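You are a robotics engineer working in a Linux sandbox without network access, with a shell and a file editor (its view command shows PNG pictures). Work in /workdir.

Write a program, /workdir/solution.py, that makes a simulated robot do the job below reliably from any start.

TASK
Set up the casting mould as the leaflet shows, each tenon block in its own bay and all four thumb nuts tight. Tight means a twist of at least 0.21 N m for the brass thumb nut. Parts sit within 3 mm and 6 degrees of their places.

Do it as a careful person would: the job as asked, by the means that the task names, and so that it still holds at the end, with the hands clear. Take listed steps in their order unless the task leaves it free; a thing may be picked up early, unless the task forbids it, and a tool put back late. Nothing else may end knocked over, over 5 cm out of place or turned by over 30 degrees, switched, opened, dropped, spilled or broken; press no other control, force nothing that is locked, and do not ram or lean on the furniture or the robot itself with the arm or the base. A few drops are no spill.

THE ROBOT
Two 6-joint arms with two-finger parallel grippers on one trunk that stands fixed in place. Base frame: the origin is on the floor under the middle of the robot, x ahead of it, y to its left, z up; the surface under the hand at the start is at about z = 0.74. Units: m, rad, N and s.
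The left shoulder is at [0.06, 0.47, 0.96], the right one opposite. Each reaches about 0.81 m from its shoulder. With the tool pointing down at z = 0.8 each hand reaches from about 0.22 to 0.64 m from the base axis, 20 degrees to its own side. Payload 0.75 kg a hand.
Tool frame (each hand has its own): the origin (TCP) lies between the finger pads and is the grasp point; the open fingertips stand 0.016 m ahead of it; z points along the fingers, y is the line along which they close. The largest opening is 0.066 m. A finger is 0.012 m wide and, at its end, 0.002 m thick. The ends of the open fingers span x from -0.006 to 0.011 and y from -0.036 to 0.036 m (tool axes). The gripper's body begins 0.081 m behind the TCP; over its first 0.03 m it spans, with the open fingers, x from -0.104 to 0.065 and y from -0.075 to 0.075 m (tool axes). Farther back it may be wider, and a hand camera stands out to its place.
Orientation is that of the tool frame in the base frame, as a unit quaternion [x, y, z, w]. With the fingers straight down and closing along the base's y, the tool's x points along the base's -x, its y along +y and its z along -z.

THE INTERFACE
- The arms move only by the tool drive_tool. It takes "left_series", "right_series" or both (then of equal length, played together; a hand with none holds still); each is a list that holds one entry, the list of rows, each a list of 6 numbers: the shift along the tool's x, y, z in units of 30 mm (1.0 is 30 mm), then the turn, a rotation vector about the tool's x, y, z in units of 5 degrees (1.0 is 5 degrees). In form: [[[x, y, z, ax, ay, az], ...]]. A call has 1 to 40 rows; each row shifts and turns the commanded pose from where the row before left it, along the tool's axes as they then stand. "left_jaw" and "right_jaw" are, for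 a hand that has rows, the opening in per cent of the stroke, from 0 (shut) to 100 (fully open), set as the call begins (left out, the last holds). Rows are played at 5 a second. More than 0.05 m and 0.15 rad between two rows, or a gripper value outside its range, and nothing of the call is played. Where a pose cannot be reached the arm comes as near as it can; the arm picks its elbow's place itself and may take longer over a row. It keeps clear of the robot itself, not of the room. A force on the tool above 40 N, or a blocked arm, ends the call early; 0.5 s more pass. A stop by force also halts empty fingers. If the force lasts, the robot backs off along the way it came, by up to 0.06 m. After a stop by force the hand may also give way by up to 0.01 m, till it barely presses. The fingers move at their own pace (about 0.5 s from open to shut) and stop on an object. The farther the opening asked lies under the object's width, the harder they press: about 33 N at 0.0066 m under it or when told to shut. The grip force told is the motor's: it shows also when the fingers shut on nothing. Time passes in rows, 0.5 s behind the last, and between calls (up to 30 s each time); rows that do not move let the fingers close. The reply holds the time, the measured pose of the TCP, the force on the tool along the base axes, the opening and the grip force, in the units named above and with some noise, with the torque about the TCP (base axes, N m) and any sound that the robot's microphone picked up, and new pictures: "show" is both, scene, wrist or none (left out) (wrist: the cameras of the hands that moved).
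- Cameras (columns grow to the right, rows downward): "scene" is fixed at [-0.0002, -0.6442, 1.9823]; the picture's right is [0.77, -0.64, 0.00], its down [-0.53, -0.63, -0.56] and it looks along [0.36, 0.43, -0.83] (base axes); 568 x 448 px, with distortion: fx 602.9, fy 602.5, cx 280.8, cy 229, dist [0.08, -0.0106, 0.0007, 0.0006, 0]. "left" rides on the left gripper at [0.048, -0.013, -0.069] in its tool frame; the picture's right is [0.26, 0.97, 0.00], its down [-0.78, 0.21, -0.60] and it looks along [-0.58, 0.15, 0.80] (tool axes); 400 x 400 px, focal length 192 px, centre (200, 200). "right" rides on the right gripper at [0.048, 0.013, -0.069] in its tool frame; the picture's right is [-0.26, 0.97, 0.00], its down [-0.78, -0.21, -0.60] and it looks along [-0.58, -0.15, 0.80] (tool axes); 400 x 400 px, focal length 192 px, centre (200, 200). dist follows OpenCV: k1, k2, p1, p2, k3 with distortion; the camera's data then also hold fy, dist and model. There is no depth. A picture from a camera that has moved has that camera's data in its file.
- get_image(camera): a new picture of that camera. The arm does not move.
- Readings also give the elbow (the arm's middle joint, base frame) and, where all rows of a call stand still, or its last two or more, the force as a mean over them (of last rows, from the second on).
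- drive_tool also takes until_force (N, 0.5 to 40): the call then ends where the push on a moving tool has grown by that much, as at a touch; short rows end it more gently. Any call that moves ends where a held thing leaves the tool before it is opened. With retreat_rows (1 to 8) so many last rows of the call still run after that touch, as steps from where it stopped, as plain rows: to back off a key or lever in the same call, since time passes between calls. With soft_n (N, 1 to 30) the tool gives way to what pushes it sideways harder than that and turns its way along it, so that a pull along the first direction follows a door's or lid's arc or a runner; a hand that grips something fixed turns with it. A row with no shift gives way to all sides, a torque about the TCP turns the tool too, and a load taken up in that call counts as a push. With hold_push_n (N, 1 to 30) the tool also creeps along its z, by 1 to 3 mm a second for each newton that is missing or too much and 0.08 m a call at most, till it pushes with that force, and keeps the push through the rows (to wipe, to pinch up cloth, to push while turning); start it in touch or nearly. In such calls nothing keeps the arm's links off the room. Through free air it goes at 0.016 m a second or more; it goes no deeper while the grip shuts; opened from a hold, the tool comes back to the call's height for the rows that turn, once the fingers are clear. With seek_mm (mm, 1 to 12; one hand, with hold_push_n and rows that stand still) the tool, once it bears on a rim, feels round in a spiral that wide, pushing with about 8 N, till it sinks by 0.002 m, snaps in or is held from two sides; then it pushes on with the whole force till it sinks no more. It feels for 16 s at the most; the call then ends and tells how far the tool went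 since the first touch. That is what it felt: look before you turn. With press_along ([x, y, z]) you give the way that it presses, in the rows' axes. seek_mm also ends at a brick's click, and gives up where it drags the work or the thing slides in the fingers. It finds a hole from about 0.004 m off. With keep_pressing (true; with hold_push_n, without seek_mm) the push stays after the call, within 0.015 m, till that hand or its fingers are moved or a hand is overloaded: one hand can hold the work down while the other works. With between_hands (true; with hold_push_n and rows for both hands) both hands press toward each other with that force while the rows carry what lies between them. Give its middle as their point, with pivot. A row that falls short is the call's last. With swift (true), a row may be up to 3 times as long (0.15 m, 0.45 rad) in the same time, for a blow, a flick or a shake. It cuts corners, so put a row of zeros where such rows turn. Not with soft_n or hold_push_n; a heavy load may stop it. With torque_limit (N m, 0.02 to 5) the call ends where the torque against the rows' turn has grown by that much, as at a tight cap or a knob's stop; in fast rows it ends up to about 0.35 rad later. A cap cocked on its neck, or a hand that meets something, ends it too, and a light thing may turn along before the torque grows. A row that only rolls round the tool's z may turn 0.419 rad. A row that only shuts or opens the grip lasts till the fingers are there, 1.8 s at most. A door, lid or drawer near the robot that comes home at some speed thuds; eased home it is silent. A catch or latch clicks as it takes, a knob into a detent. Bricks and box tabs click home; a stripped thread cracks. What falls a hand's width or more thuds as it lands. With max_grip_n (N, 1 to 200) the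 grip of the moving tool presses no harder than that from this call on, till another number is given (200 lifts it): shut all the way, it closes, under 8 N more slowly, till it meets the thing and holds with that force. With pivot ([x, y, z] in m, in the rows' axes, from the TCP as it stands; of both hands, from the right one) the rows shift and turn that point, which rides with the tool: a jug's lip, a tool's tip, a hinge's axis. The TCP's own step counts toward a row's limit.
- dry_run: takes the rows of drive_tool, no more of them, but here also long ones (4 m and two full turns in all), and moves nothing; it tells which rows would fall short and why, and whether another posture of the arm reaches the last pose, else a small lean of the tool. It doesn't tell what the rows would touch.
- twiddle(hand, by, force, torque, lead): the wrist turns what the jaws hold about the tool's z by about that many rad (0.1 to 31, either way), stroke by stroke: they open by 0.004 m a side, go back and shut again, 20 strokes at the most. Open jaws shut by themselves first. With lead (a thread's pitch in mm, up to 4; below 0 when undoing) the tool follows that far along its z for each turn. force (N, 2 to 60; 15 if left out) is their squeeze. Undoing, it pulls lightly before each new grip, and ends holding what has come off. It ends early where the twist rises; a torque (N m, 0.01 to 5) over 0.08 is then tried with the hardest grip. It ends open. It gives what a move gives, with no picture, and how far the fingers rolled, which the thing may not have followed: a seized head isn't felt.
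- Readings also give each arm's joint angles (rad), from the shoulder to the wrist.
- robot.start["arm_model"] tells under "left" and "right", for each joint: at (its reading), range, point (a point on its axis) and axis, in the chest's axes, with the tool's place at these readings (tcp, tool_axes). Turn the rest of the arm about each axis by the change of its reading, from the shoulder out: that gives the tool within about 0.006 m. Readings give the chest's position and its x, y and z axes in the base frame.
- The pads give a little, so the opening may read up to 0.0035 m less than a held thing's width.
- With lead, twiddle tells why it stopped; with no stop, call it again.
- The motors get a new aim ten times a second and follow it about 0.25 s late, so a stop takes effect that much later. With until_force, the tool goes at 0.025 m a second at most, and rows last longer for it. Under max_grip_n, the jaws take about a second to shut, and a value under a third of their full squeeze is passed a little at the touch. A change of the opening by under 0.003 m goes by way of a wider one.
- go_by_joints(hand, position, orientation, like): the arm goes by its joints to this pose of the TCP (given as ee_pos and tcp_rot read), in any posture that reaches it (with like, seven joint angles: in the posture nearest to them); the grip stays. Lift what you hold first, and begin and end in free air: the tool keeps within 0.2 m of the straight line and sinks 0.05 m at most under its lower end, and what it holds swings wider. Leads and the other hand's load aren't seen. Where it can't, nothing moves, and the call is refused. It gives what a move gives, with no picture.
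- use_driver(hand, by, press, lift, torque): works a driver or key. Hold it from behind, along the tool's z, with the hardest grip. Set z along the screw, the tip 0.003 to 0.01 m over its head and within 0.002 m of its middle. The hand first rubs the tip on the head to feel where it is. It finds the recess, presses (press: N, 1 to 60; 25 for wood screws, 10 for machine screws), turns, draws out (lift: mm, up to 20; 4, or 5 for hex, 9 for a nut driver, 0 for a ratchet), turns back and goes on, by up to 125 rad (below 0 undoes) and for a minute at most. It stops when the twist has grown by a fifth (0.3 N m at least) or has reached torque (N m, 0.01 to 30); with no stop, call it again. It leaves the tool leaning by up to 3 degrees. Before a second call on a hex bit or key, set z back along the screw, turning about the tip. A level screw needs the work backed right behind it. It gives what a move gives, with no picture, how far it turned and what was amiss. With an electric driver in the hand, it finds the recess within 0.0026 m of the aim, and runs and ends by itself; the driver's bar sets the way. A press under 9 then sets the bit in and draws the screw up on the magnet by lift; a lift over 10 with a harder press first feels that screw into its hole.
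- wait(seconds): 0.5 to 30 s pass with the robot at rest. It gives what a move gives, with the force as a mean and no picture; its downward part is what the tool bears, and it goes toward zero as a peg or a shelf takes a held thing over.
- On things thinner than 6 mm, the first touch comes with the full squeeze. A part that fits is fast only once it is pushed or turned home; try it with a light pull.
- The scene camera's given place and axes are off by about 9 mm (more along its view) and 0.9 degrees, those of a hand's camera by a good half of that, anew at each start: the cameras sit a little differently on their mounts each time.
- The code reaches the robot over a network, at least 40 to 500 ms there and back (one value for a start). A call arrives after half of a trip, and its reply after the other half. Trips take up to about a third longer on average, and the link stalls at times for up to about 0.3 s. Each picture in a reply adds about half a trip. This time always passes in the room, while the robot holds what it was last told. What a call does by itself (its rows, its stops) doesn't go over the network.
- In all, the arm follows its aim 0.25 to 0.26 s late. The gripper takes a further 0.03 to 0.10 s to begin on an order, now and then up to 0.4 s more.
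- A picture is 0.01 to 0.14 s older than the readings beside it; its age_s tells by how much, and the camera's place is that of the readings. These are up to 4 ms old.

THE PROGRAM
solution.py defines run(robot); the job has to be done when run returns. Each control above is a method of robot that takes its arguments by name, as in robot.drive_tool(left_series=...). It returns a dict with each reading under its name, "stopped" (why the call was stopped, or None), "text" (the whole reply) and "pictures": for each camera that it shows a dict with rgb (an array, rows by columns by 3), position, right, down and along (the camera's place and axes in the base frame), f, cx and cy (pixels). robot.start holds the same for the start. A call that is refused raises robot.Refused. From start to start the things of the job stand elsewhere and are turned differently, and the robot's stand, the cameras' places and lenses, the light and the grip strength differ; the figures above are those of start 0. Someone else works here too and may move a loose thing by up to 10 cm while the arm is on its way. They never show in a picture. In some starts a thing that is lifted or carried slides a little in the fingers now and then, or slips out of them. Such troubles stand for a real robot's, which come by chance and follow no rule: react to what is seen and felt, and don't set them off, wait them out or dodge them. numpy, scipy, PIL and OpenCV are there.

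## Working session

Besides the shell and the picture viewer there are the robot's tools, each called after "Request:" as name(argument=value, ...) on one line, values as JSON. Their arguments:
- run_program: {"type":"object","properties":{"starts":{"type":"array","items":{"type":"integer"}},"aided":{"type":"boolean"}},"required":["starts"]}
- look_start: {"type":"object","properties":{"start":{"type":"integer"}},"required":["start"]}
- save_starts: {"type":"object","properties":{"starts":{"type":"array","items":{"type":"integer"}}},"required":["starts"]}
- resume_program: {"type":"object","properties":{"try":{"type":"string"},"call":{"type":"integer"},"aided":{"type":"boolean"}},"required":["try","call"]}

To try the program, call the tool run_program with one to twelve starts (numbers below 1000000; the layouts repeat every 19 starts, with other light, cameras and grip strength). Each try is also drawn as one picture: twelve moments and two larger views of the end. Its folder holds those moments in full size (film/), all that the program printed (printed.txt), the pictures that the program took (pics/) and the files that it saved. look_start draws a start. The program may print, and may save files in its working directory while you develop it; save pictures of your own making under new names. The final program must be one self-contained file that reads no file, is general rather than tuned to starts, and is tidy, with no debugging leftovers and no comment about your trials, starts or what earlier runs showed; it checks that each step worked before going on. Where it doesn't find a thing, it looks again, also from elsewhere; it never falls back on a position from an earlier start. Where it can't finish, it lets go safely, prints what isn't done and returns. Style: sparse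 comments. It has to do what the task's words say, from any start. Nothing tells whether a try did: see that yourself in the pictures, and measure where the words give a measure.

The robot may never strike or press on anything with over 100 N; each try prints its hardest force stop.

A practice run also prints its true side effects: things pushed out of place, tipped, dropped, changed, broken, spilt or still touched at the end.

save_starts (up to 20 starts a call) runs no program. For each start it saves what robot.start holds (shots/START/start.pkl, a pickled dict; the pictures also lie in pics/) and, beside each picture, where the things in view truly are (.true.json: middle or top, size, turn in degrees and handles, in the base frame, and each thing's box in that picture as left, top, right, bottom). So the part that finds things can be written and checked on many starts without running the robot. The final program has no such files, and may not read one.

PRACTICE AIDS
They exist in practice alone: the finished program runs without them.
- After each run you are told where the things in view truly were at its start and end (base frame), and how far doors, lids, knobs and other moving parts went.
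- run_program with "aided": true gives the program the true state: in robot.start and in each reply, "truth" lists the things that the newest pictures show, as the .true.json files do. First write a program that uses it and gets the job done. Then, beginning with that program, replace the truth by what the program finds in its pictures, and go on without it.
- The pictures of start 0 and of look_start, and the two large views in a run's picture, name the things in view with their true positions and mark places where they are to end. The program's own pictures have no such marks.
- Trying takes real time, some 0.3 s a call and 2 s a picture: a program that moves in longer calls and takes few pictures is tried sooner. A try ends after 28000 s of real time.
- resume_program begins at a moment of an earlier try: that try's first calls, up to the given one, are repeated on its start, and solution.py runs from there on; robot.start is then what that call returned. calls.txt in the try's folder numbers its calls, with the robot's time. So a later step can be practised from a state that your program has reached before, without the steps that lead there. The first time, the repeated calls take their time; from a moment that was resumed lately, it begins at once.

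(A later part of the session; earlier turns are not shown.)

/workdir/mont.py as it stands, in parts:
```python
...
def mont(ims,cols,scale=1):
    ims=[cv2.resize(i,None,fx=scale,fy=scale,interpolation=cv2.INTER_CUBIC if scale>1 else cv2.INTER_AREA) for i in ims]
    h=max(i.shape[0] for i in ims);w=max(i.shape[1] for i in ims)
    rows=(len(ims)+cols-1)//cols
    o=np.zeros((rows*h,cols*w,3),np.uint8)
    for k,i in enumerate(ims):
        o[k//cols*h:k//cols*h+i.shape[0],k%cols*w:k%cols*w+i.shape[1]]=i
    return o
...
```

Request:
run_program(starts=[87,88,89,90,91,92,93,94,95,96,97,98])

```text
start 87: the program ran to its end; ended at 2927 s after 1473 calls; force stops 0; side effects: none; picture: runs/045_start87/film.png
truly, at the start (base frame, m): red tenon block middle [0.534, -0.243, 0.768], turned -61.0 degrees; green tenon block middle [0.366, -0.164, 0.756], turned -8.0 degrees; blue tenon block middle [0.456, -0.249, 0.768], turned -7.0 degrees; yellow end wall middle [0.631, 0.277, 0.775], turned -90.0 degrees; yellow end wall middle [0.678, 0.277, 0.775], turned -90.0 degrees; white bay wall middle [0.447, 0.277, 0.773], turned -90.0 degrees; white bay wall middle [0.492, 0.277, 0.773], turned -90.0 degrees; white bay wall middle [0.537, 0.277, 0.773], turned -90.0 degrees; white bay wall middle [0.582, 0.277, 0.773], turned -90.0 degrees; aluminium clamp bar middle [0.56, -0.127, 0.768], turned -90.0 degrees; aluminium clamp bar middle [0.56, -0.183, 0.768], turned -90.0 degrees; thick red washer middle [0.61, -0.418, 0.744], turned 44.0 degrees; thick red washer middle [0.603, -0.225, 0.756], turned 40.0 degrees; thick red washer middle [0.515, -0.436, 0.744], turned 92.0 degrees; thick red washer middle [0.411, -0.181, 0.751], turned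 90.0 degrees; brass thumb nut middle [0.711, -0.383, 0.748], turned 50.0 degrees
truly, at the end (base frame, m): red tenon block middle [0.488, 0.074, 0.785], turned 89.0 degrees; green tenon block middle [0.533, 0.073, 0.785], turned 89.0 degrees; blue tenon block middle [0.579, 0.073, 0.785], turned 89.0 degrees; yellow end wall middle [0.53, -0.056, 0.792], turned 179.0 degrees; yellow end wall middle [0.534, 0.11, 0.792], turned -1.0 degrees; white bay wall middle [0.601, 0.025, 0.795], turned -91.0 degrees; white bay wall middle [0.509, 0.027, 0.795], turned 89.0 degrees; white bay wall middle [0.463, 0.028, 0.795], turned -92.0 degrees; white bay wall middle [0.555, 0.026, 0.795], turned -92.0 degrees; aluminium clamp bar middle [0.531, -0.014, 0.822], turned -91.0 degrees; aluminium clamp bar middle [0.534, 0.069, 0.822], turned 89.0 degrees; thick red washer middle [0.438, 0.072, 0.832], turned 142.0 degrees; thick red washer middle [0.627, -0.017, 0.832], turned 114.0 degrees; thick red washer middle [0.436, -0.012, 0.832], turned -157.0 degrees; thick red washer middle [0.629, 0.067, 0.832], turned -151.0 degrees; brass thumb nut middle [0.627, -0.018, 0.845], turned -27.0 degrees
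thumb nut at (-96, -42) mm on the plate: the thumb nut has slipped out of the fingers
The thumb nut at (96, 42) mm on the plate is tight: 0.52 N m were read.
The thumb nut at (96, -42) mm on the plate is tight: 0.31 N m were read.
The thumb nut at (-96, 42) mm on the plate is tight: 0.35 N m were read.
The thumb nut at (-96, -42) mm on the plate is tight: 0.35 N m were read.

start 88: the program ran to its end; ended at 2321 s after 1058 calls; force stops 0; side effects: none; picture: runs/045_start88/film.png
truly, at the start (base frame, m): red tenon block middle [0.409, -0.255, 0.768], turned 119.0 degrees; green tenon block middle [0.513, -0.355, 0.756], turned 79.0 degrees; blue tenon block middle [0.585, -0.191, 0.768], turned 163.0 degrees; yellow end wall middle [0.581, 0.327, 0.775], turned -90.0 degrees; yellow end wall middle [0.628, 0.327, 0.775], turned -90.0 degrees; white bay wall middle [0.397, 0.327, 0.773], turned -90.0 degrees; white bay wall middle [0.442, 0.327, 0.773], turned -90.0 degrees; white bay wall middle [0.487, 0.327, 0.773], turned -90.0 degrees; white bay wall middle [0.532, 0.327, 0.773], turned -90.0 degrees; aluminium clamp bar middle [0.51, -0.077, 0.768], turned -90.0 degrees; aluminium clamp bar middle [0.295, 0.055, 0.746], turned 170.0 degrees; thick red washer middle [0.374, -0.172, 0.756], turned 174.0 degrees; thick red washer middle [0.329, -0.326, 0.744], turned -158.0 degrees; thick red washer middle [0.246, -0.23, 0.744], turned 65.0 degrees; thick red washer middle [0.361, -0.079, 0.751], turned -89.0 degrees; brass thumb nut middle [0.572, -0.278, 0.76], turned 19.0 degrees
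truly, at the end (base frame, m): red tenon block middle [0.455, 0.125, 0.785], turned -93.0 degrees; green tenon block middle [0.5, 0.122, 0.785], turned 86.0 degrees; blue tenon block middle [0.546, 0.12, 0.785], turned -94.0 degrees; yellow end wall middle [0.492, -0.007, 0.792], turned 176.0 degrees; yellow end wall middle [0.502, 0.159, 0.792], turned -3.0 degrees; white bay wall middle [0.428, 0.08, 0.795], turned -94.0 degrees; white bay wall middle [0.566, 0.072, 0.795], turned -94.0 degrees; white bay wall middle [0.474, 0.077, 0.795], turned -94.0 degrees; white bay wall middle [0.52, 0.074, 0.795], turned -93.0 degrees; aluminium clamp bar middle [0.494, 0.035, 0.822], turned -93.0 degrees; aluminium clamp bar middle [0.5, 0.119, 0.822], turned -94.0 degrees; thick red washer middle [0.59, 0.029, 0.832], turned -142.0 degrees; thick red washer middle [0.404, 0.124, 0.833], turned -50.0 degrees; thick red washer middle [0.398, 0.041, 0.833], turned -151.0 degrees; thick red washer middle [0.595, 0.112, 0.832], turned 117.0 degrees; brass thumb nut middle [0.398, 0.04, 0.845], turned 97.0 degrees
The thumb nut at (96, 42) mm on the plate is tight: 0.43 N m were read.
The thumb nut at (96, -42) mm on the plate is tight: 0.34 N m were read.
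The thumb nut at (-96, 42) mm on the plate is tight: 0.42 N m were read.
The thumb nut at (-96, -42) mm on the plate is tight: 0.34 N m were read.

start 89: the program ran to its end; ended at 2356 s after 1133 calls; force stops 0; side effects: none; picture: runs/045_start89/film.png
truly, at the start (base frame, m): red tenon block middle [0.713, -0.224, 0.756], turned -160.0 degrees; green tenon block middle [0.54, -0.23, 0.768], turned 176.0 degrees; blue tenon block middle [0.318, -0.261, 0.756], turned -45.0 degrees; yellow end wall middle [0.581, 0.327, 0.775], turned -90.0 degrees; yellow end wall middle [0.628, 0.327, 0.775], turned -90.0 degrees; white bay wall middle [0.397, 0.327, 0.773], turned -90.0 degrees; white bay wall middle [0.442, 0.327, 0.773], turned -90.0 degrees; white bay wall middle [0.487, 0.327, 0.773], turned -90.0 degrees; white bay wall middle [0.532, 0.327, 0.773], turned -90.0 degrees; aluminium clamp bar middle [0.51, -0.077, 0.768], turned -90.0 degrees; aluminium clamp bar middle [0.51, -0.133, 0.768], turned -90.0 degrees; thick red washer middle [0.432, -0.316, 0.751], turned 36.0 degrees; thick red washer middle [0.614, -0.297, 0.756], turned 99.0 degrees; thick red washer middle [0.53, -0.35, 0.744], turned 48.0 degrees; thick red washer middle [0.356, -0.026, 0.744], turned -29.0 degrees; brass thumb nut middle [0.338, -0.091, 0.748], turned 36.0 degrees
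truly, at the end (base frame, m): red tenon block middle [0.452, 0.117, 0.785], turned 90.0 degrees; green tenon block middle [0.497, 0.117, 0.785], turned -90.0 degrees; blue tenon block middle [0.543, 0.117, 0.785], turned 88.0 degrees; yellow end wall middle [0.496, -0.012, 0.792], turned 180.0 degrees; yellow end wall middle [0.497, 0.154, 0.792], turned 0.0 degrees; white bay wall middle [0.565, 0.071, 0.795], turned 90.0 degrees; white bay wall middle [0.428, 0.071, 0.795], turned -90.0 degrees; white bay wall middle [0.474, 0.071, 0.795], turned -90.0 degrees; white bay wall middle [0.519, 0.07, 0.795], turned -90.0 degrees; aluminium clamp bar middle [0.497, 0.113, 0.822], turned -90.0 degrees; aluminium clamp bar middle [0.497, 0.029, 0.822], turned -90.0 degrees; thick red washer middle [0.592, 0.029, 0.832], turned -144.0 degrees; thick red washer middle [0.401, 0.113, 0.832], turned 106.0 degrees; thick red washer middle [0.4, 0.029, 0.832], turned 44.0 degrees; thick red washer middle [0.592, 0.113, 0.832], turned -43.0 degrees; brass thumb nut middle [0.593, 0.112, 0.845], turned 7.0 degrees
bay wall at (-69, 0) mm on the plate: the bay wall has slipped out of the fingers
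bay wall at (-69, 0) mm on the plate: the left arm stopped: stopped in row 5 (left hand): the held thing left the tool; the commanded pose is now the measured one
The thumb nut at (96, 42) mm on the plate is tight: 0.27 N m were read.
The thumb nut at (96, -42) mm on the plate is tight: 0.62 N m were read.
The thumb nut at (-96, 42) mm on the plate is tight: 0.56 N m were read.
The thumb nut at (-96, -42) mm on the plate is tight: 0.56 N m were read.

start 90: the program ran to its end; ended at 2557 s after 1198 calls; force stops 0; side effects: none; picture: runs/045_start90/film.png
truly, at the start (base frame, m): red tenon block middle [0.506, -0.404, 0.756], turned -29.0 degrees; green tenon block middle [0.353, -0.104, 0.756], turned -70.0 degrees; blue tenon block middle [0.4, -0.28, 0.763], turned -170.0 degrees; yellow end wall middle [0.631, 0.277, 0.775], turned -90.0 degrees; yellow end wall middle [0.678, 0.277, 0.775], turned -90.0 degrees; white bay wall middle [0.447, 0.277, 0.773], turned -90.0 degrees; white bay wall middle [0.492, 0.277, 0.773], turned -90.0 degrees; white bay wall middle [0.537, 0.277, 0.773], turned -90.0 degrees; white bay wall middle [0.582, 0.277, 0.773], turned -90.0 degrees; aluminium clamp bar middle [0.56, -0.127, 0.768], turned -90.0 degrees; aluminium clamp bar middle [0.56, -0.183, 0.768], turned -90.0 degrees; thick red washer middle [0.306, -0.176, 0.744], turned 87.0 degrees; thick red washer middle [0.578, -0.291, 0.756], turned -145.0 degrees; thick red washer middle [0.518, -0.265, 0.756], turned -106.0 degrees; thick red washer middle [0.405, -0.078, 0.744], turned -88.0 degrees; brass thumb nut middle [0.473, -0.327, 0.76], turned 81.0 degrees
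truly, at the end (base frame, m): red tenon block middle [0.496, 0.072, 0.785], turned 90.0 degrees; green tenon block middle [0.542, 0.071, 0.785], turned -90.0 degrees; blue tenon block middle [0.587, 0.071, 0.785], turned -91.0 degrees; yellow end wall middle [0.54, -0.058, 0.792], turned 179.0 degrees; yellow end wall middle [0.541, 0.108, 0.792], turned 0.0 degrees; white bay wall middle [0.609, 0.024, 0.795], turned -90.0 degrees; white bay wall middle [0.564, 0.024, 0.795], turned -91.0 degrees; white bay wall middle [0.472, 0.025, 0.795], turned -90.0 degrees; white bay wall middle [0.518, 0.024, 0.795], turned -91.0 degrees; aluminium clamp bar middle [0.542, 0.068, 0.822], turned -91.0 degrees; aluminium clamp bar middle [0.539, -0.017, 0.822], turned -91.0 degrees; thick red washer middle [0.445, -0.016, 0.832], turned 3.0 degrees; thick red washer middle [0.635, -0.018, 0.832], turned 157.0 degrees; thick red washer middle [0.445, 0.068, 0.832], turned -138.0 degrees; thick red washer middle [0.637, 0.066, 0.832], turned -91.0 degrees; brass thumb nut middle [0.444, -0.016, 0.845], turned 55.0 degrees
The thumb nut at (96, 42) mm on the plate is tight: 0.39 N m were read.
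The thumb nut at (96, -42) mm on the plate is tight: 0.27 N m were read.
The thumb nut at (-96, 42) mm on the plate is tight: 0.32 N m were read.
The thumb nut at (-96, -42) mm on the plate is tight: 0.42 N m were read.

start 91: the program ran to its end; ended at 2367 s after 1077 calls; force stops 0; side effects: none; picture: runs/045_start91/film.png
truly, at the start (base frame, m): red tenon block middle [0.331, -0.261, 0.756], turned 15.0 degrees; green tenon block middle [0.59, -0.303, 0.756], turned -156.0 degrees; blue tenon block middle [0.446, -0.28, 0.762], turned 124.0 degrees; yellow end wall middle [0.581, 0.377, 0.775], turned -90.0 degrees; yellow end wall middle [0.628, 0.377, 0.775], turned -90.0 degrees; white bay wall middle [0.397, 0.377, 0.773], turned -90.0 degrees; white bay wall middle [0.442, 0.377, 0.773], turned -90.0 degrees; white bay wall middle [0.487, 0.377, 0.773], turned -90.0 degrees; white bay wall middle [0.532, 0.377, 0.773], turned -90.0 degrees; aluminium clamp bar middle [0.51, -0.027, 0.768], turned -90.0 degrees; aluminium clamp bar middle [0.51, -0.083, 0.768], turned -90.0 degrees; thick red washer middle [0.584, -0.253, 0.756], turned -2.0 degrees; thick red washer middle [0.627, -0.185, 0.756], turned 145.0 degrees; thick red washer middle [0.446, -0.19, 0.756], turned 170.0 degrees; thick red washer middle [0.409, -0.149, 0.756], turned -40.0 degrees; brass thumb nut middle [0.68, -0.155, 0.748], turned -165.0 degrees
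truly, at the end (base frame, m): red tenon block middle [0.452, 0.17, 0.785], turned 89.0 degrees; green tenon block middle [0.497, 0.17, 0.785], turned -91.0 degrees; blue tenon block middle [0.544, 0.169, 0.785], turned -91.0 degrees; yellow end wall middle [0.495, 0.04, 0.792], turned 179.0 degrees; yellow end wall middle [0.498, 0.206, 0.792], turned -1.0 degrees; white bay wall middle [0.566, 0.122, 0.795], turned 89.0 degrees; white bay wall middle [0.474, 0.123, 0.795], turned -91.0 degrees; white bay wall middle [0.428, 0.124, 0.795], turned -91.0 degrees; white bay wall middle [0.52, 0.122, 0.795], turned -91.0 degrees; aluminium clamp bar middle [0.498, 0.165, 0.822], turned -91.0 degrees; aluminium clamp bar middle [0.495, 0.081, 0.822], turned 89.0 degrees; thick red washer middle [0.402, 0.167, 0.832], turned 103.0 degrees; thick red washer middle [0.591, 0.08, 0.832], turned -91.0 degrees; thick red washer middle [0.593, 0.164, 0.832], turned -53.0 degrees; brass thumb nut middle [0.4, 0.083, 0.845], turned 104.0 degrees; brass thumb nut middle [0.401, 0.167, 0.845], turned -94.0 degrees
The thumb nut at (96, 42) mm on the plate is tight: 0.41 N m were read.
The thumb nut at (96, -42) mm on the plate is tight: 0.40 N m were read.
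The thumb nut at (-96, 42) mm on the plate is tight: 0.29 N m were read.
The thumb nut at (-96, -42) mm on the plate is tight: 0.66 N m were read.

start 92: the program ran to its end; ended at 2660 s after 1121 calls; force stops 0; side effects: none; picture: runs/045_start92/film.png
truly, at the start (base frame, m): red tenon block middle [0.35, -0.256, 0.763], turned 141.0 degrees; green tenon block middle [0.525, -0.394, 0.756], turned -29.0 degrees; blue tenon block middle [0.335, -0.376, 0.756], turned 88.0 degrees; yellow end wall middle [0.581, 0.277, 0.775], turned -90.0 degrees; yellow end wall middle [0.628, 0.277, 0.775], turned -90.0 degrees; white bay wall middle [0.397, 0.277, 0.773], turned -90.0 degrees; white bay wall middle [0.442, 0.277, 0.773], turned -90.0 degrees; white bay wall middle [0.487, 0.277, 0.773], turned -90.0 degrees; white bay wall middle [0.532, 0.277, 0.773], turned -90.0 degrees; aluminium clamp bar middle [0.353, -0.105, 0.746], turned 0.0 degrees; aluminium clamp bar middle [0.51, -0.183, 0.768], turned -90.0 degrees; thick red washer middle [0.704, -0.314, 0.744], turned -84.0 degrees; thick red washer middle [0.422, -0.413, 0.744], turned 53.0 degrees; thick red washer middle [0.28, -0.046, 0.744], turned 24.0 degrees; thick red washer middle [0.481, -0.341, 0.756], turned 171.0 degrees; brass thumb nut middle [0.627, -0.241, 0.76], turned -134.0 degrees
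truly, at the end (base frame, m): red tenon block middle [0.447, 0.069, 0.785], turned 89.0 degrees; green tenon block middle [0.493, 0.068, 0.785], turned -91.0 degrees; blue tenon block middle [0.539, 0.067, 0.785], turned -91.0 degrees; yellow end wall middle [0.49, -0.062, 0.792], turned 179.0 degrees; yellow end wall middle [0.494, 0.104, 0.792], turned -1.0 degrees; white bay wall middle [0.515, 0.02, 0.795], turned 89.0 degrees; white bay wall middle [0.561, 0.02, 0.795], turned -91.0 degrees; white bay wall middle [0.423, 0.023, 0.795], turned -92.0 degrees; white bay wall middle [0.469, 0.021, 0.795], turned -91.0 degrees; aluminium clamp bar middle [0.491, -0.02, 0.822], turned -92.0 degrees; aluminium clamp bar middle [0.492, 0.063, 0.822], turned -91.0 degrees; thick red washer middle [0.395, -0.018, 0.833], turned -24.0 degrees; thick red washer middle [0.397, 0.067, 0.832], turned 25.0 degrees; thick red washer middle [0.589, 0.061, 0.832], turned 94.0 degrees; thick red washer middle [0.586, -0.022, 0.832], turned 126.0 degrees; brass thumb nut middle [0.587, -0.023, 0.845], turned -138.0 degrees
thumb nut at (-96, -42) mm on the plate: something is in the way of the right hand
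The thumb nut at (96, 42) mm on the plate is tight: 0.40 N m were read.
The thumb nut at (96, -42) mm on the plate is tight: 0.34 N m were read.
The thumb nut at (-96, 42) mm on the plate is tight: 0.52 N m were read.
The thumb nut at (-96, -42) mm on the plate is tight: 0.36 N m were read.

start 93: the program ran to its end; ended at 2447 s after 1231 calls; force stops 0; side effects: none; picture: runs/045_start93/film.png
truly, at the start (base frame, m): red tenon block middle [0.371, -0.052, 0.756], turned 75.0 degrees; green tenon block middle [0.479, -0.282, 0.768], turned -176.0 degrees; blue tenon block middle [0.74, -0.277, 0.756], turned 164.0 degrees; yellow end wall middle [0.631, 0.277, 0.775], turned -90.0 degrees; yellow end wall middle [0.739, 0.328, 0.763], turned 98.0 degrees; white bay wall middle [0.447, 0.277, 0.773], turned -90.0 degrees; white bay wall middle [0.492, 0.277, 0.773], turned -90.0 degrees; white bay wall middle [0.537, 0.277, 0.773], turned -90.0 degrees; white bay wall middle [0.582, 0.277, 0.773], turned -90.0 degrees; aluminium clamp bar middle [0.56, -0.127, 0.768], turned -90.0 degrees; aluminium clamp bar middle [0.56, -0.183, 0.768], turned -90.0 degrees; thick red washer middle [0.545, -0.403, 0.744], turned -176.0 degrees; thick red washer middle [0.641, -0.351, 0.756], turned 87.0 degrees; thick red washer middle [0.552, -0.225, 0.756], turned -149.0 degrees; thick red washer middle [0.483, -0.373, 0.744], turned -87.0 degrees; brass thumb nut middle [0.374, -0.269, 0.748], turned 93.0 degrees
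truly, at the end (base frame, m): red tenon block middle [0.497, 0.07, 0.785], turned 88.0 degrees; green tenon block middle [0.543, 0.069, 0.785], turned -92.0 degrees; blue tenon block middle [0.588, 0.067, 0.785], turned 88.0 degrees; yellow end wall middle [0.537, -0.061, 0.792], turned 178.0 degrees; yellow end wall middle [0.544, 0.105, 0.792], turned -2.0 degrees; white bay wall middle [0.609, 0.019, 0.795], turned -92.0 degrees; white bay wall middle [0.564, 0.021, 0.795], turned -92.0 degrees; white bay wall middle [0.517, 0.022, 0.795], turned -92.0 degrees; white bay wall middle [0.472, 0.024, 0.795], turned -92.0 degrees; aluminium clamp bar middle [0.539, -0.019, 0.822], turned -92.0 degrees; aluminium clamp bar middle [0.543, 0.064, 0.822], turned 87.0 degrees; thick red washer middle [0.638, 0.061, 0.832], turned 175.0 degrees; thick red washer middle [0.634, -0.023, 0.832], turned 150.0 degrees; thick red washer middle [0.446, 0.069, 0.832], turned 179.0 degrees; thick red washer middle [0.443, -0.015, 0.832], turned -122.0 degrees; brass thumb nut middle [0.635, -0.023, 0.845], turned 164.0 degrees
The thumb nut at (96, 42) mm on the plate is tight: 0.31 N m were read.
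The thumb nut at (96, -42) mm on the plate is tight: 0.47 N m were read.
The thumb nut at (-96, 42) mm on the plate is tight: 0.33 N m were read.
The thumb nut at (-96, -42) mm on the plate is tight: 0.43 N m were read.

start 94: the program ran to its end; ended at 2390 s after 1136 calls; force stops 0; side effects: none; picture: runs/045_start94/film.png
truly, at the start (base frame, m): red tenon block middle [0.375, -0.146, 0.756], turned 126.0 degrees; green tenon block middle [0.388, -0.377, 0.756], turned -48.0 degrees; blue tenon block middle [0.763, -0.323, 0.756], turned -167.0 degrees; yellow end wall middle [0.631, 0.277, 0.775], turned -90.0 degrees; yellow end wall middle [0.678, 0.277, 0.775], turned -90.0 degrees; white bay wall middle [0.447, 0.277, 0.773], turned -90.0 degrees; white bay wall middle [0.492, 0.277, 0.773], turned -90.0 degrees; white bay wall middle [0.537, 0.277, 0.773], turned -90.0 degrees; white bay wall middle [0.582, 0.277, 0.773], turned -90.0 degrees; aluminium clamp bar middle [0.56, -0.127, 0.768], turned -90.0 degrees; aluminium clamp bar middle [0.393, -0.224, 0.756], turned 97.0 degrees; thick red washer middle [0.591, -0.35, 0.756], turned -5.0 degrees; thick red washer middle [0.585, -0.392, 0.744], turned 97.0 degrees; thick red washer middle [0.351, -0.285, 0.744], turned 140.0 degrees; thick red washer middle [0.663, -0.234, 0.756], turned -116.0 degrees; brass thumb nut middle [0.549, -0.254, 0.76], turned -179.0 degrees
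truly, at the end (base frame, m): red tenon block middle [0.497, 0.065, 0.785], turned 89.0 degrees; green tenon block middle [0.543, 0.064, 0.785], turned -91.0 degrees; blue tenon block middle [0.588, 0.063, 0.785], turned 89.0 degrees; yellow end wall middle [0.54, -0.065, 0.792], turned 179.0 degrees; yellow end wall middle [0.542, 0.1, 0.792], turned -1.0 degrees; white bay wall middle [0.61, 0.016, 0.795], turned -91.0 degrees; white bay wall middle [0.564, 0.017, 0.795], turned -91.0 degrees; white bay wall middle [0.473, 0.018, 0.795], turned -91.0 degrees; white bay wall middle [0.519, 0.018, 0.795], turned -91.0 degrees; aluminium clamp bar middle [0.541, -0.023, 0.822], turned -91.0 degrees; aluminium clamp bar middle [0.541, 0.06, 0.822], turned -91.0 degrees; thick red washer middle [0.637, 0.059, 0.832], turned -13.0 degrees; thick red washer middle [0.446, 0.061, 0.832], turned 83.0 degrees; thick red washer middle [0.445, -0.022, 0.832], turned 62.0 degrees; thick red washer middle [0.636, -0.025, 0.832], turned -144.0 degrees; brass thumb nut middle [0.445, -0.023, 0.845], turned -177.0 degrees
The thumb nut at (96, 42) mm on the plate is tight: 0.37 N m were read.
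The thumb nut at (96, -42) mm on the plate is tight: 0.58 N m were read.
The thumb nut at (-96, 42) mm on the plate is tight: 0.35 N m were read.
The thumb nut at (-96, -42) mm on the plate is tight: 0.34 N m were read.

start 95: the program ran to its end; ended at 2393 s after 1123 calls; force stops 0; side effects: none; picture: runs/045_start95/film.png
truly, at the start (base frame, m): red tenon block middle [0.364, -0.402, 0.756], turned -94.0 degrees; green tenon block middle [0.306, -0.285, 0.756], turned -5.0 degrees; blue tenon block middle [0.551, -0.379, 0.762], turned -38.0 degrees; yellow end wall middle [0.691, 0.346, 0.763], turned -97.0 degrees; yellow end wall middle [0.628, 0.277, 0.775], turned -90.0 degrees; white bay wall middle [0.397, 0.277, 0.773], turned -90.0 degrees; white bay wall middle [0.442, 0.277, 0.773], turned -90.0 degrees; white bay wall middle [0.487, 0.277, 0.773], turned -90.0 degrees; white bay wall middle [0.532, 0.277, 0.773], turned -90.0 degrees; aluminium clamp bar middle [0.51, -0.127, 0.768], turned -90.0 degrees; aluminium clamp bar middle [0.51, -0.183, 0.768], turned -90.0 degrees; thick red washer middle [0.54, -0.438, 0.744], turned -108.0 degrees; thick red washer middle [0.581, -0.305, 0.756], turned -110.0 degrees; thick red washer middle [0.729, -0.25, 0.744], turned -62.0 degrees; thick red washer middle [0.754, -0.343, 0.744], turned -60.0 degrees; brass thumb nut middle [0.686, -0.32, 0.748], turned -171.0 degrees
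truly, at the end (base frame, m): red tenon block middle [0.445, 0.064, 0.785], turned 88.0 degrees; green tenon block middle [0.492, 0.062, 0.785], turned -92.0 degrees; blue tenon block middle [0.537, 0.061, 0.785], turned 88.0 degrees; yellow end wall middle [0.493, 0.099, 0.792], turned -2.0 degrees; yellow end wall middle [0.486, -0.067, 0.792], turned 178.0 degrees; white bay wall middle [0.512, 0.015, 0.795], turned 88.0 degrees; white bay wall middle [0.558, 0.013, 0.795], turned -92.0 degrees; white bay wall middle [0.421, 0.018, 0.795], turned -92.0 degrees; white bay wall middle [0.467, 0.016, 0.795], turned -92.0 degrees; aluminium clamp bar middle [0.491, 0.058, 0.822], turned -92.0 degrees; aluminium clamp bar middle [0.488, -0.025, 0.822], turned -92.0 degrees; thick red washer middle [0.583, -0.029, 0.832], turned -138.0 degrees; thick red washer middle [0.586, 0.055, 0.832], turned -86.0 degrees; thick red washer middle [0.395, 0.063, 0.833], turned -47.0 degrees; thick red washer middle [0.392, -0.021, 0.833], turned -84.0 degrees; brass thumb nut middle [0.392, -0.022, 0.845], turned 22.0 degrees
thumb nut at (-96, -42) mm on the plate: the thumb nut is not where it seemed to be
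The thumb nut at (96, 42) mm on the plate is tight: 0.45 N m were read.
The thumb nut at (96, -42) mm on the plate is tight: 0.41 N m were read.
The thumb nut at (-96, 42) mm on the plate is tight: 0.39 N m were read.
The thumb nut at (-96, -42) mm on the plate is tight: 0.39 N m were read.

start 96: the program ran to its end; ended at 2425 s after 1047 calls; force stops 0; side effects: none; picture: runs/045_start96/film.png
truly, at the start (base frame, m): red tenon block middle [0.307, -0.15, 0.756], turned -5.0 degrees; green tenon block middle [0.391, -0.24, 0.768], turned 58.0 degrees; blue tenon block middle [0.521, -0.268, 0.768], turned -22.0 degrees; yellow end wall middle [0.581, 0.277, 0.775], turned -90.0 degrees; yellow end wall middle [0.628, 0.277, 0.775], turned -90.0 degrees; white bay wall middle [0.397, 0.277, 0.773], turned -90.0 degrees; white bay wall middle [0.442, 0.277, 0.773], turned -90.0 degrees; white bay wall middle [0.487, 0.277, 0.773], turned -90.0 degrees; white bay wall middle [0.532, 0.277, 0.773], turned -90.0 degrees; aluminium clamp bar middle [0.51, -0.127, 0.768], turned -90.0 degrees; aluminium clamp bar middle [0.51, -0.183, 0.768], turned -90.0 degrees; thick red washer middle [0.409, -0.327, 0.756], turned -58.0 degrees; thick red washer middle [0.497, -0.409, 0.744], turned 18.0 degrees; thick red washer middle [0.466, -0.333, 0.756], turned 65.0 degrees; thick red washer middle [0.425, -0.438, 0.744], turned -112.0 degrees; brass thumb nut middle [0.343, -0.377, 0.748], turned -104.0 degrees
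truly, at the end (base frame, m): red tenon block middle [0.448, 0.071, 0.785], turned 89.0 degrees; green tenon block middle [0.494, 0.07, 0.785], turned 89.0 degrees; blue tenon block middle [0.54, 0.069, 0.785], turned 89.0 degrees; yellow end wall middle [0.49, -0.06, 0.792], turned 179.0 degrees; yellow end wall middle [0.495, 0.106, 0.792], turned -1.0 degrees; white bay wall middle [0.516, 0.022, 0.795], turned 89.0 degrees; white bay wall middle [0.561, 0.021, 0.795], turned -92.0 degrees; white bay wall middle [0.424, 0.025, 0.795], turned -91.0 degrees; white bay wall middle [0.47, 0.023, 0.795], turned -91.0 degrees; aluminium clamp bar middle [0.493, 0.066, 0.822], turned -91.0 degrees; aluminium clamp bar middle [0.491, -0.018, 0.822], turned -91.0 degrees; thick red washer middle [0.586, -0.021, 0.832], turned 6.0 degrees; thick red washer middle [0.398, 0.068, 0.832], turned 162.0 degrees; thick red washer middle [0.589, 0.064, 0.832], turned 91.0 degrees; thick red washer middle [0.396, -0.015, 0.832], turned 6.0 degrees; brass thumb nut middle [0.395, -0.016, 0.845], turned 168.0 degrees
The thumb nut at (96, 42) mm on the plate is tight: 0.33 N m were read.
The thumb nut at (96, -42) mm on the plate is tight: 0.32 N m were read.
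The thumb nut at (-96, 42) mm on the plate is tight: 0.36 N m were read.
The thumb nut at (-96, -42) mm on the plate is tight: 0.33 N m were read.

start 97: the program ran to its end; ended at 3187 s after 1503 calls; force stops 0; side effects: none; picture: runs/045_start97/film.png
truly, at the start (base frame, m): red tenon block middle [0.401, -0.195, 0.768], turned 93.0 degrees; green tenon block middle [0.46, -0.172, 0.768], turned -60.0 degrees; blue tenon block middle [0.701, -0.173, 0.756], turned -110.0 degrees; yellow end wall middle [0.581, 0.377, 0.775], turned -90.0 degrees; yellow end wall middle [0.629, 0.462, 0.775], turned -91.0 degrees; white bay wall middle [0.397, 0.377, 0.773], turned -90.0 degrees; white bay wall middle [0.442, 0.377, 0.773], turned -90.0 degrees; white bay wall middle [0.487, 0.377, 0.773], turned -90.0 degrees; white bay wall middle [0.532, 0.377, 0.773], turned -90.0 degrees; aluminium clamp bar middle [0.51, -0.027, 0.768], turned -90.0 degrees; aluminium clamp bar middle [0.562, -0.277, 0.746], turned 88.0 degrees; thick red washer middle [0.327, -0.14, 0.744], turned 8.0 degrees; thick red washer middle [0.539, -0.065, 0.756], turned -102.0 degrees; thick red washer middle [0.417, -0.097, 0.756], turned -11.0 degrees; thick red washer middle [0.564, -0.188, 0.756], turned -40.0 degrees; brass thumb nut middle [0.359, -0.024, 0.751], turned 128.0 degrees
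truly, at the end (base frame, m): red tenon block middle [0.448, 0.176, 0.785], turned 89.0 degrees; green tenon block middle [0.494, 0.174, 0.785], turned -91.0 degrees; blue tenon block middle [0.54, 0.173, 0.785], turned 89.0 degrees; yellow end wall middle [0.491, 0.045, 0.792], turned 179.0 degrees; yellow end wall middle [0.495, 0.211, 0.792], turned -1.0 degrees; white bay wall middle [0.562, 0.126, 0.795], turned 89.0 degrees; white bay wall middle [0.47, 0.128, 0.795], turned -91.0 degrees; white bay wall middle [0.424, 0.129, 0.795], turned -91.0 degrees; white bay wall middle [0.516, 0.127, 0.795], turned -91.0 degrees; aluminium clamp bar middle [0.493, 0.17, 0.822], turned -91.0 degrees; aluminium clamp bar middle [0.492, 0.086, 0.822], turned -91.0 degrees; thick red washer middle [0.396, 0.088, 0.832], turned -110.0 degrees; thick red washer middle [0.588, 0.085, 0.832], turned 11.0 degrees; thick red washer middle [0.398, 0.173, 0.832], turned 4.0 degrees; brass thumb nut middle [0.589, 0.168, 0.845], turned -138.0 degrees; brass thumb nut middle [0.396, 0.088, 0.845], turned 18.0 degrees
red tenon block at (-46, 47) mm on the plate: the left arm stopped: stopped in row 7 (left hand): the held thing left the tool; the commanded pose is now the measured one
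bay wall at (23, 0) mm on the plate: the bay wall does not go in
The thumb nut at (96, 42) mm on the plate is tight: 0.47 N m were read.
The thumb nut at (96, -42) mm on the plate is tight: 0.52 N m were read.
The thumb nut at (-96, 42) mm on the plate is tight: 0.46 N m were read.
The thumb nut at (-96, -42) mm on the plate is tight: 0.30 N m were read.

start 98: the program ran to its end; ended at 2493 s after 1085 calls; force stops 0; side effects: none; picture: runs/045_start98/film.png
truly, at the start (base frame, m): red tenon block middle [0.497, -0.4, 0.756], turned 165.0 degrees; green tenon block middle [0.31, -0.202, 0.756], turned -18.0 degrees; blue tenon block middle [0.349, -0.338, 0.762], turned 165.0 degrees; yellow end wall middle [0.581, 0.277, 0.775], turned -90.0 degrees; yellow end wall middle [0.628, 0.277, 0.775], turned -90.0 degrees; white bay wall middle [0.397, 0.277, 0.773], turned -90.0 degrees; white bay wall middle [0.442, 0.277, 0.773], turned -90.0 degrees; white bay wall middle [0.487, 0.277, 0.773], turned -90.0 degrees; white bay wall middle [0.532, 0.277, 0.773], turned -90.0 degrees; aluminium clamp bar middle [0.51, -0.127, 0.768], turned -90.0 degrees; aluminium clamp bar middle [0.51, -0.183, 0.768], turned -90.0 degrees; thick red washer middle [0.363, -0.153, 0.751], turned 21.0 degrees; thick red washer middle [0.412, -0.356, 0.756], turned -108.0 degrees; thick red washer middle [0.49, -0.325, 0.756], turned -70.0 degrees; thick red washer middle [0.337, -0.277, 0.744], turned -117.0 degrees; brass thumb nut middle [0.338, -0.055, 0.748], turned 172.0 degrees
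truly, at the end (base frame, m): red tenon block middle [0.447, 0.069, 0.785], turned 88.0 degrees; green tenon block middle [0.494, 0.067, 0.785], turned -92.0 degrees; blue tenon block middle [0.539, 0.066, 0.785], turned -92.0 degrees; yellow end wall middle [0.489, -0.062, 0.792], turned 178.0 degrees; yellow end wall middle [0.494, 0.104, 0.792], turned -2.0 degrees; white bay wall middle [0.514, 0.02, 0.795], turned 88.0 degrees; white bay wall middle [0.56, 0.019, 0.795], turned -92.0 degrees; white bay wall middle [0.423, 0.023, 0.795], turned -92.0 degrees; white bay wall middle [0.469, 0.021, 0.795], turned -92.0 degrees; aluminium clamp bar middle [0.493, 0.064, 0.822], turned -92.0 degrees; aluminium clamp bar middle [0.49, -0.02, 0.822], turned -92.0 degrees; thick red washer middle [0.588, 0.06, 0.832], turned -131.0 degrees; thick red washer middle [0.397, 0.066, 0.832], turned -150.0 degrees; thick red washer middle [0.586, -0.023, 0.832], turned 18.0 degrees; thick red washer middle [0.395, -0.017, 0.833], turned 6.0 degrees; brass thumb nut middle [0.589, 0.06, 0.845], turned 117.0 degrees
The thumb nut at (96, 42) mm on the plate is tight: 0.46 N m were read.
The thumb nut at (96, -42) mm on the plate is tight: 0.60 N m were read.
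The thumb nut at (-96, 42) mm on the plate is tight: 0.41 N m were read.
The thumb nut at (-96, -42) mm on the plate is tight: 0.37 N m were read.
```

```bash
cd /workdir; ls runs/045_start87 runs/045_start87/film; ls runs/045_start87/pics | tail -3; cat tmp/prof30.txt; cat mont.py
```

```text
runs/045_start87:
calls.txt
film
film.png
pics
printed.txt
solution.py

runs/045_start87/film:
00_0s.png
01_79s.png
02_132s.png
03_261s.png
04_494s.png
05_759s.png
06_944s.png
07_1291s.png
08_1770s.png
09_2306s.png
10_2559s.png
11_2927s.png
982_right.png
999_right.json
999_right.png
30 end w [-120, 14, 64] r83 p59  c16 57s
         28547889 function calls (28533194 primitive calls) in 58.083 seconds

   Ordered by: cumulative time

   ncalls  tottime  percall  cumtime  percall filename:lineno(function)
    393/1    0.003    0.000   58.095   58.095 {built-in method builtins.exec}
        1    0.001    0.001   58.095   58.095 syn2.py:1(<module>)
        1    0.002    0.002   57.420   57.420 g_plan.py:414(plan_for)
    76309    1.972    0.000   47.858    0.001 g_plan.py:139(hand_room)
   226058   16.728    0.000   43.300    0.000 b_shapes.py:126(clearance)
        1    0.000    0.000   42.960   42.960 g_plan.py:293(awkward_plan)
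        6    0.007    0.001   42.954    7.159 e_world.py:62(climb)
       54    0.041    0.001   42.942    0.795 g_plan.py:329(<lambda>)
    32982    0.363    0.000   42.898    0.001 g_plan.py:316(merit)
  2764106   17.794    0.000   17.794    0.000 {method 'reduce' of 'numpy.ufunc' objects}
     6827    0.051    0.000   13.234    0.002 g_plan.py:177(allows)
   491182    1.010    0.000   12.502    0.000 b_shapes.py:121(outside)
     1054    0.025    0.000   12.422    0.012 g_plan.py:190(best)
        6    0.005    0.001    9.547    1.591 g_plan.py:266(staged_plan)
   786198    0.299    0.000    8.396    0.000 {method 'max' of 'numpy.ndarray' objects}
6908/6907    0.005    0.000    8.129    0.001 {built-in method builtins.next}
     6798    0.004    0.000    8.109    0.001 {built-in method builtins.all}
    17755    0.024    0.000    8.107    0.000 g_plan.py:184(<genexpr>)
   786199    0.186    0.000    8.098    0.000 _methods.py:41(_amax)
   591470    1.850    0.000    4.679    0.000 _linalg.py:2623(norm)
   621937    0.262    0.000    4.310    0.000 {method 'all' of 'numpy.ndarray' objects}
    33328    0.161    0.000    4.209    0.000 f_arm.py:131(solve)
   795932    0.314    0.000    4.140    0.000 {method 'min' of 'numpy.ndarray' objects}
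   622901    0.161    0.000    4.049    0.000 _methods.py:66(_all)
import sys,cv2,numpy as np
def mont(ims,cols,scale=1):
    ims=[cv2.resize(i,None,fx=scale,fy=scale,interpolation=cv2.INTER_CUBIC if scale>1 else cv2.INTER_AREA) for i in ims]
    h=max(i.shape[0] for i in ims);w=max(i.shape[1] for i in ims)
    rows=(len(ims)+cols-1)//cols
    o=np.zeros((rows*h,cols*w,3),np.uint8)
    for k,i in enumerate(ims):
        o[k//cols*h:k//cols*h+i.shape[0],k%cols*w:k%cols*w+i.shape[1]]=i
    return o
if __name__=='__main__':
    out,cols,scale=sys.argv[1],int(sys.argv[2]),float(sys.argv[3])
    ims=[]
    for f in sys.argv[4:]:
        i=cv2.imread(f); cv2.putText(i,f.split('/')[-1][:-4],(3,12),0,0.4,(0,255,255),1); ims.append(i)
    cv2.imwrite(out,mont(ims,cols,scale))
```

View /workdir/runs/045_start87/film.png

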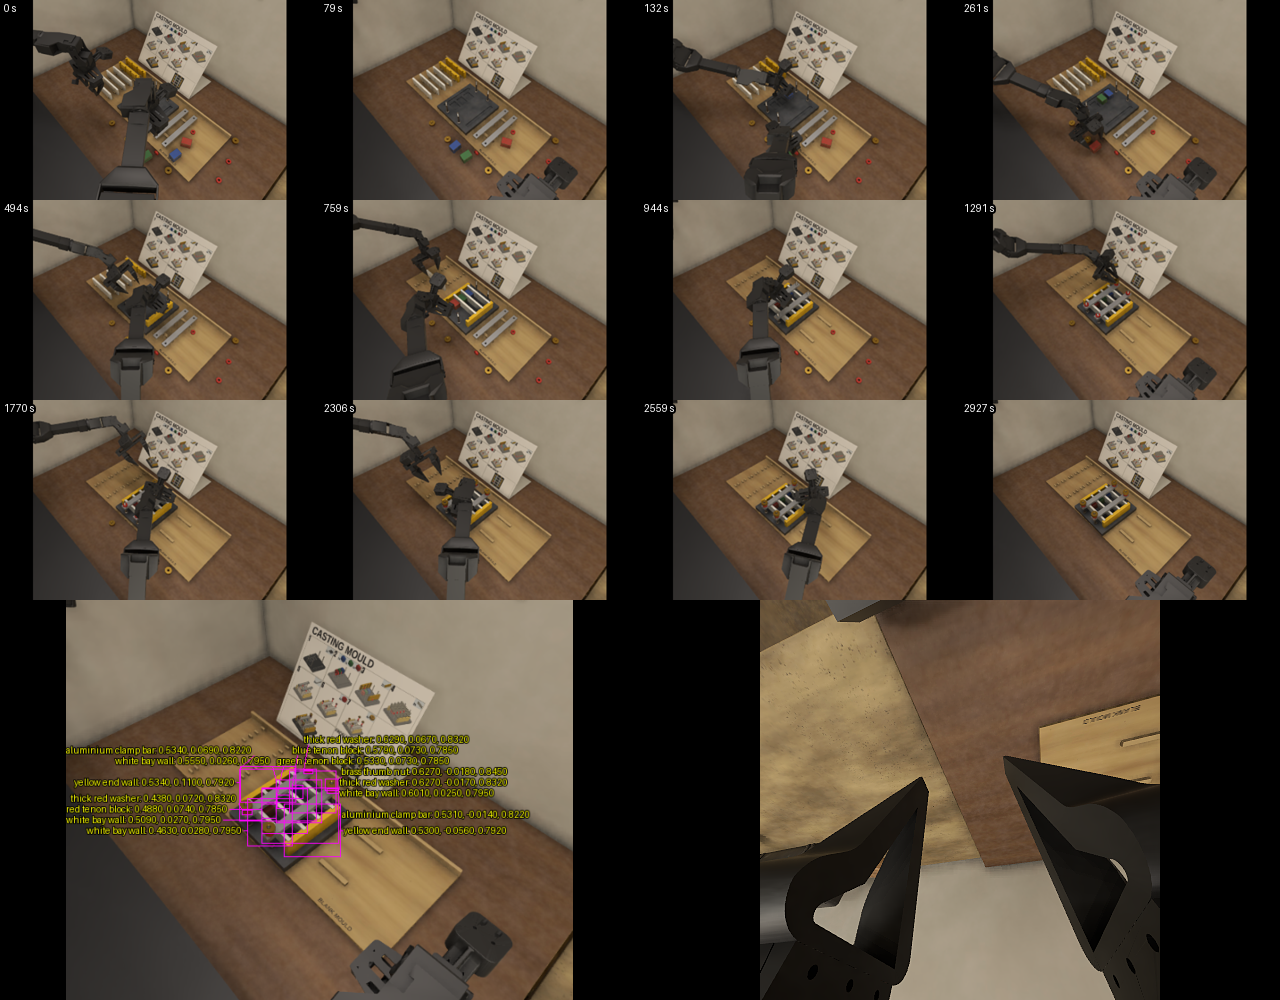

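```bash
cd /workdir; python3 - <<'E'
import cv2,glob,numpy as np
from mont import mont
ims=[]
for s in range(87,99):
    i=cv2.imread(sorted(glob.glob(f'runs/045_start{s}/film/*.png'))[-1]);f=i.astype(float)+5
    m=(f[...,1]/f[...,0]>3.2)&(f[...,1]>70);y,x=np.median(np.argwhere(m),0).astype(int);x-=12;y-=12
    c=cv2.resize(i[max(y-75,0):y+75,max(x-85,0):x+85],None,fx=2.3,fy=2.3,interpolation=cv2.INTER_CUBIC);c=(c*1.35).clip(0,255).astype(np.uint8);cv2.putText(c,str(s),(5,22),0,.8,(0,255,255),2);ims.append(c)
cv2.imwrite('tmp/o.png',mont(ims,4))
D={87:"488 74 533 73 579 73 530 -56 534 110 601 25 509 27 463 28 555 26 531 -14 534 69 438 72 627 -17 436 -12 629 67 627 -18",
88:"455 125 500 122 546 120 492 -7 502 159 428 80 566 72 474 77 520 74 494 35 500 119 590 29 404 124 398 41 595 112 398 40",
89:"452 117 497 117 543 117 496 -12 497 154 565 71 428 71 474 71 519 70 497 113 497 29 592 29 401 113 400 29 592 113 593 112",
90:"496 72 542 71 587 71 540 -58 541 108 609 24 564 24 472 25 518 24 542 68 539 -17 445 -16 635 -18 445 68 637 66 444 -16",
91:"452 170 497 170 544 169 495 40 498 206 566 122 474 123 428 124 520 122 498 165 495 81 402 167 591 80 593 164 400 83 401 167",
92:"447 69 493 68 539 67 490 -62 494 104 515 20 561 20 423 23 469 21 491 -20 492 63 395 -18 397 67 589 61 586 -22 587 -23",
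93:"497 70 543 69 588 67 537 -61 544 105 609 19 564 21 517 22 472 24 539 -19 543 64 638 61 634 -23 446 69 443 -15 635 -23",
94:"497 65 543 64 588 63 540 -65 542 100 610 16 564 17 473 18 519 18 541 -23 541 60 637 59 446 61 445 -22 636 -25 445 -23",
95:"445 64 492 62 537 61 493 99 486 -67 512 15 558 13 421 18 467 16 491 58 488 -25 583 -29 586 55 395 63 392 -21 392 -22",
96:"448 71 494 70 540 69 490 -60 495 106 516 22 561 21 424 25 470 23 493 66 491 -18 586 -21 398 68 589 64 396 -15 395 -16",
97:"448 176 494 174 540 173 491 45 495 211 562 126 470 128 424 129 516 127 493 170 492 86 396 88 588 85 398 173 589 168 396 88",
98:"447 69 494 67 539 66 489 -62 494 104 514 20 560 19 423 23 469 21 493 64 490 -20 588 60 397 66 586 -23 395 -17 589 60"}
S=np.array([(-46,47),(0,47),(46,47),(0,83),(0,-83),(69,0),(23,0),(-23,0),(-69,0),(0,42),(0,-42),(96,42),(96,-42),(-96,42),(-96,-42)])@[1,1j]
CC={k:495+22j for k in(0,1,3,8,16)};CC.update({k:495+122j for k in(2,5,15)});CC.update({k:545+22j for k in(4,7,9,11,14,17,18)});CC.update({k:495+72j for k in(6,10,12,13)})
for s,t in D.items():
    P=np.array(t.split(),float).reshape(-1,2)@[1,1j];c=P[3:5].mean();idx=np.abs((P-c)[:,None]-S).argmin(1);idx[:3]=0,1,2;idx[9:11]=np.where((P[9:11]-c).imag>0,9,10);M=S[idx]
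    r=np.vdot(M-M.mean(),P-P.mean());r/=abs(r);c=P.mean()-r*M.mean()
    print(s,'worst %.1f mm'%np.abs(P-c-r*M).max(),'plate moved %.0f mm %.1f deg'%(abs(c-CC[s%19]),np.degrees(np.angle(r))))
E
md5sum solution.py runs/045_start87/solution.py; grep -il "thud\|crack" runs/045_*/calls.txt; head -c 600 runs/045_start87/calls.txt
```

```text
87 worst 1.2 mm plate moved 14 mm -1.4 deg
88 worst 1.3 mm plate moved 5 mm -3.6 deg
89 worst 1.5 mm plate moved 2 mm -0.2 deg
90 worst 1.5 mm plate moved 5 mm -0.7 deg
91 worst 1.1 mm plate moved 2 mm -1.0 deg
92 worst 1.3 mm plate moved 3 mm -1.4 deg
93 worst 1.3 mm plate moved 4 mm -2.3 deg
94 worst 1.4 mm plate moved 6 mm -0.8 deg
95 worst 1.3 mm plate moved 8 mm -2.3 deg
96 worst 1.5 mm plate moved 3 mm -1.6 deg
97 worst 1.2 mm plate moved 6 mm -1.2 deg
98 worst 1.4 mm plate moved 4 mm -1.8 deg
7f39740fc842ae7b40d2407b9b83ea1c  solution.py
7f39740fc842ae7b40d2407b9b83ea1c  runs/045_start87/solution.py
1 1.8 s go_by_joints
2 3.4 s go_by_joints
3 3.5 s get_image
4 5.8 s drive_tool
5 5.9 s get_image
6 8.4 s drive_tool
7 8.4 s get_image
8 10.5 s drive_tool
9 10.6 s get_image
10 13.4 s drive_tool
11 13.5 s get_image
12 16.1 s drive_tool
13 16.2 s get_image
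14 18.0 s drive_tool
15 18.1 s get_image
16 21.1 s drive_tool
17 23.3 s drive_tool
18 23.4 s get_image
19 25.8 s drive_tool
20 25.9 s get_image
21 27.9 s drive_tool
22 28.0 s get_image
23 30.8 s drive_tool
24 30.9 s get_image
25 33.5 s drive_tool
26 33.6 s get_image
27 35.4 s drive_tool
28 35.5 s get_image
29 38.9 s drive_tool
30 49.8 s drive_
```

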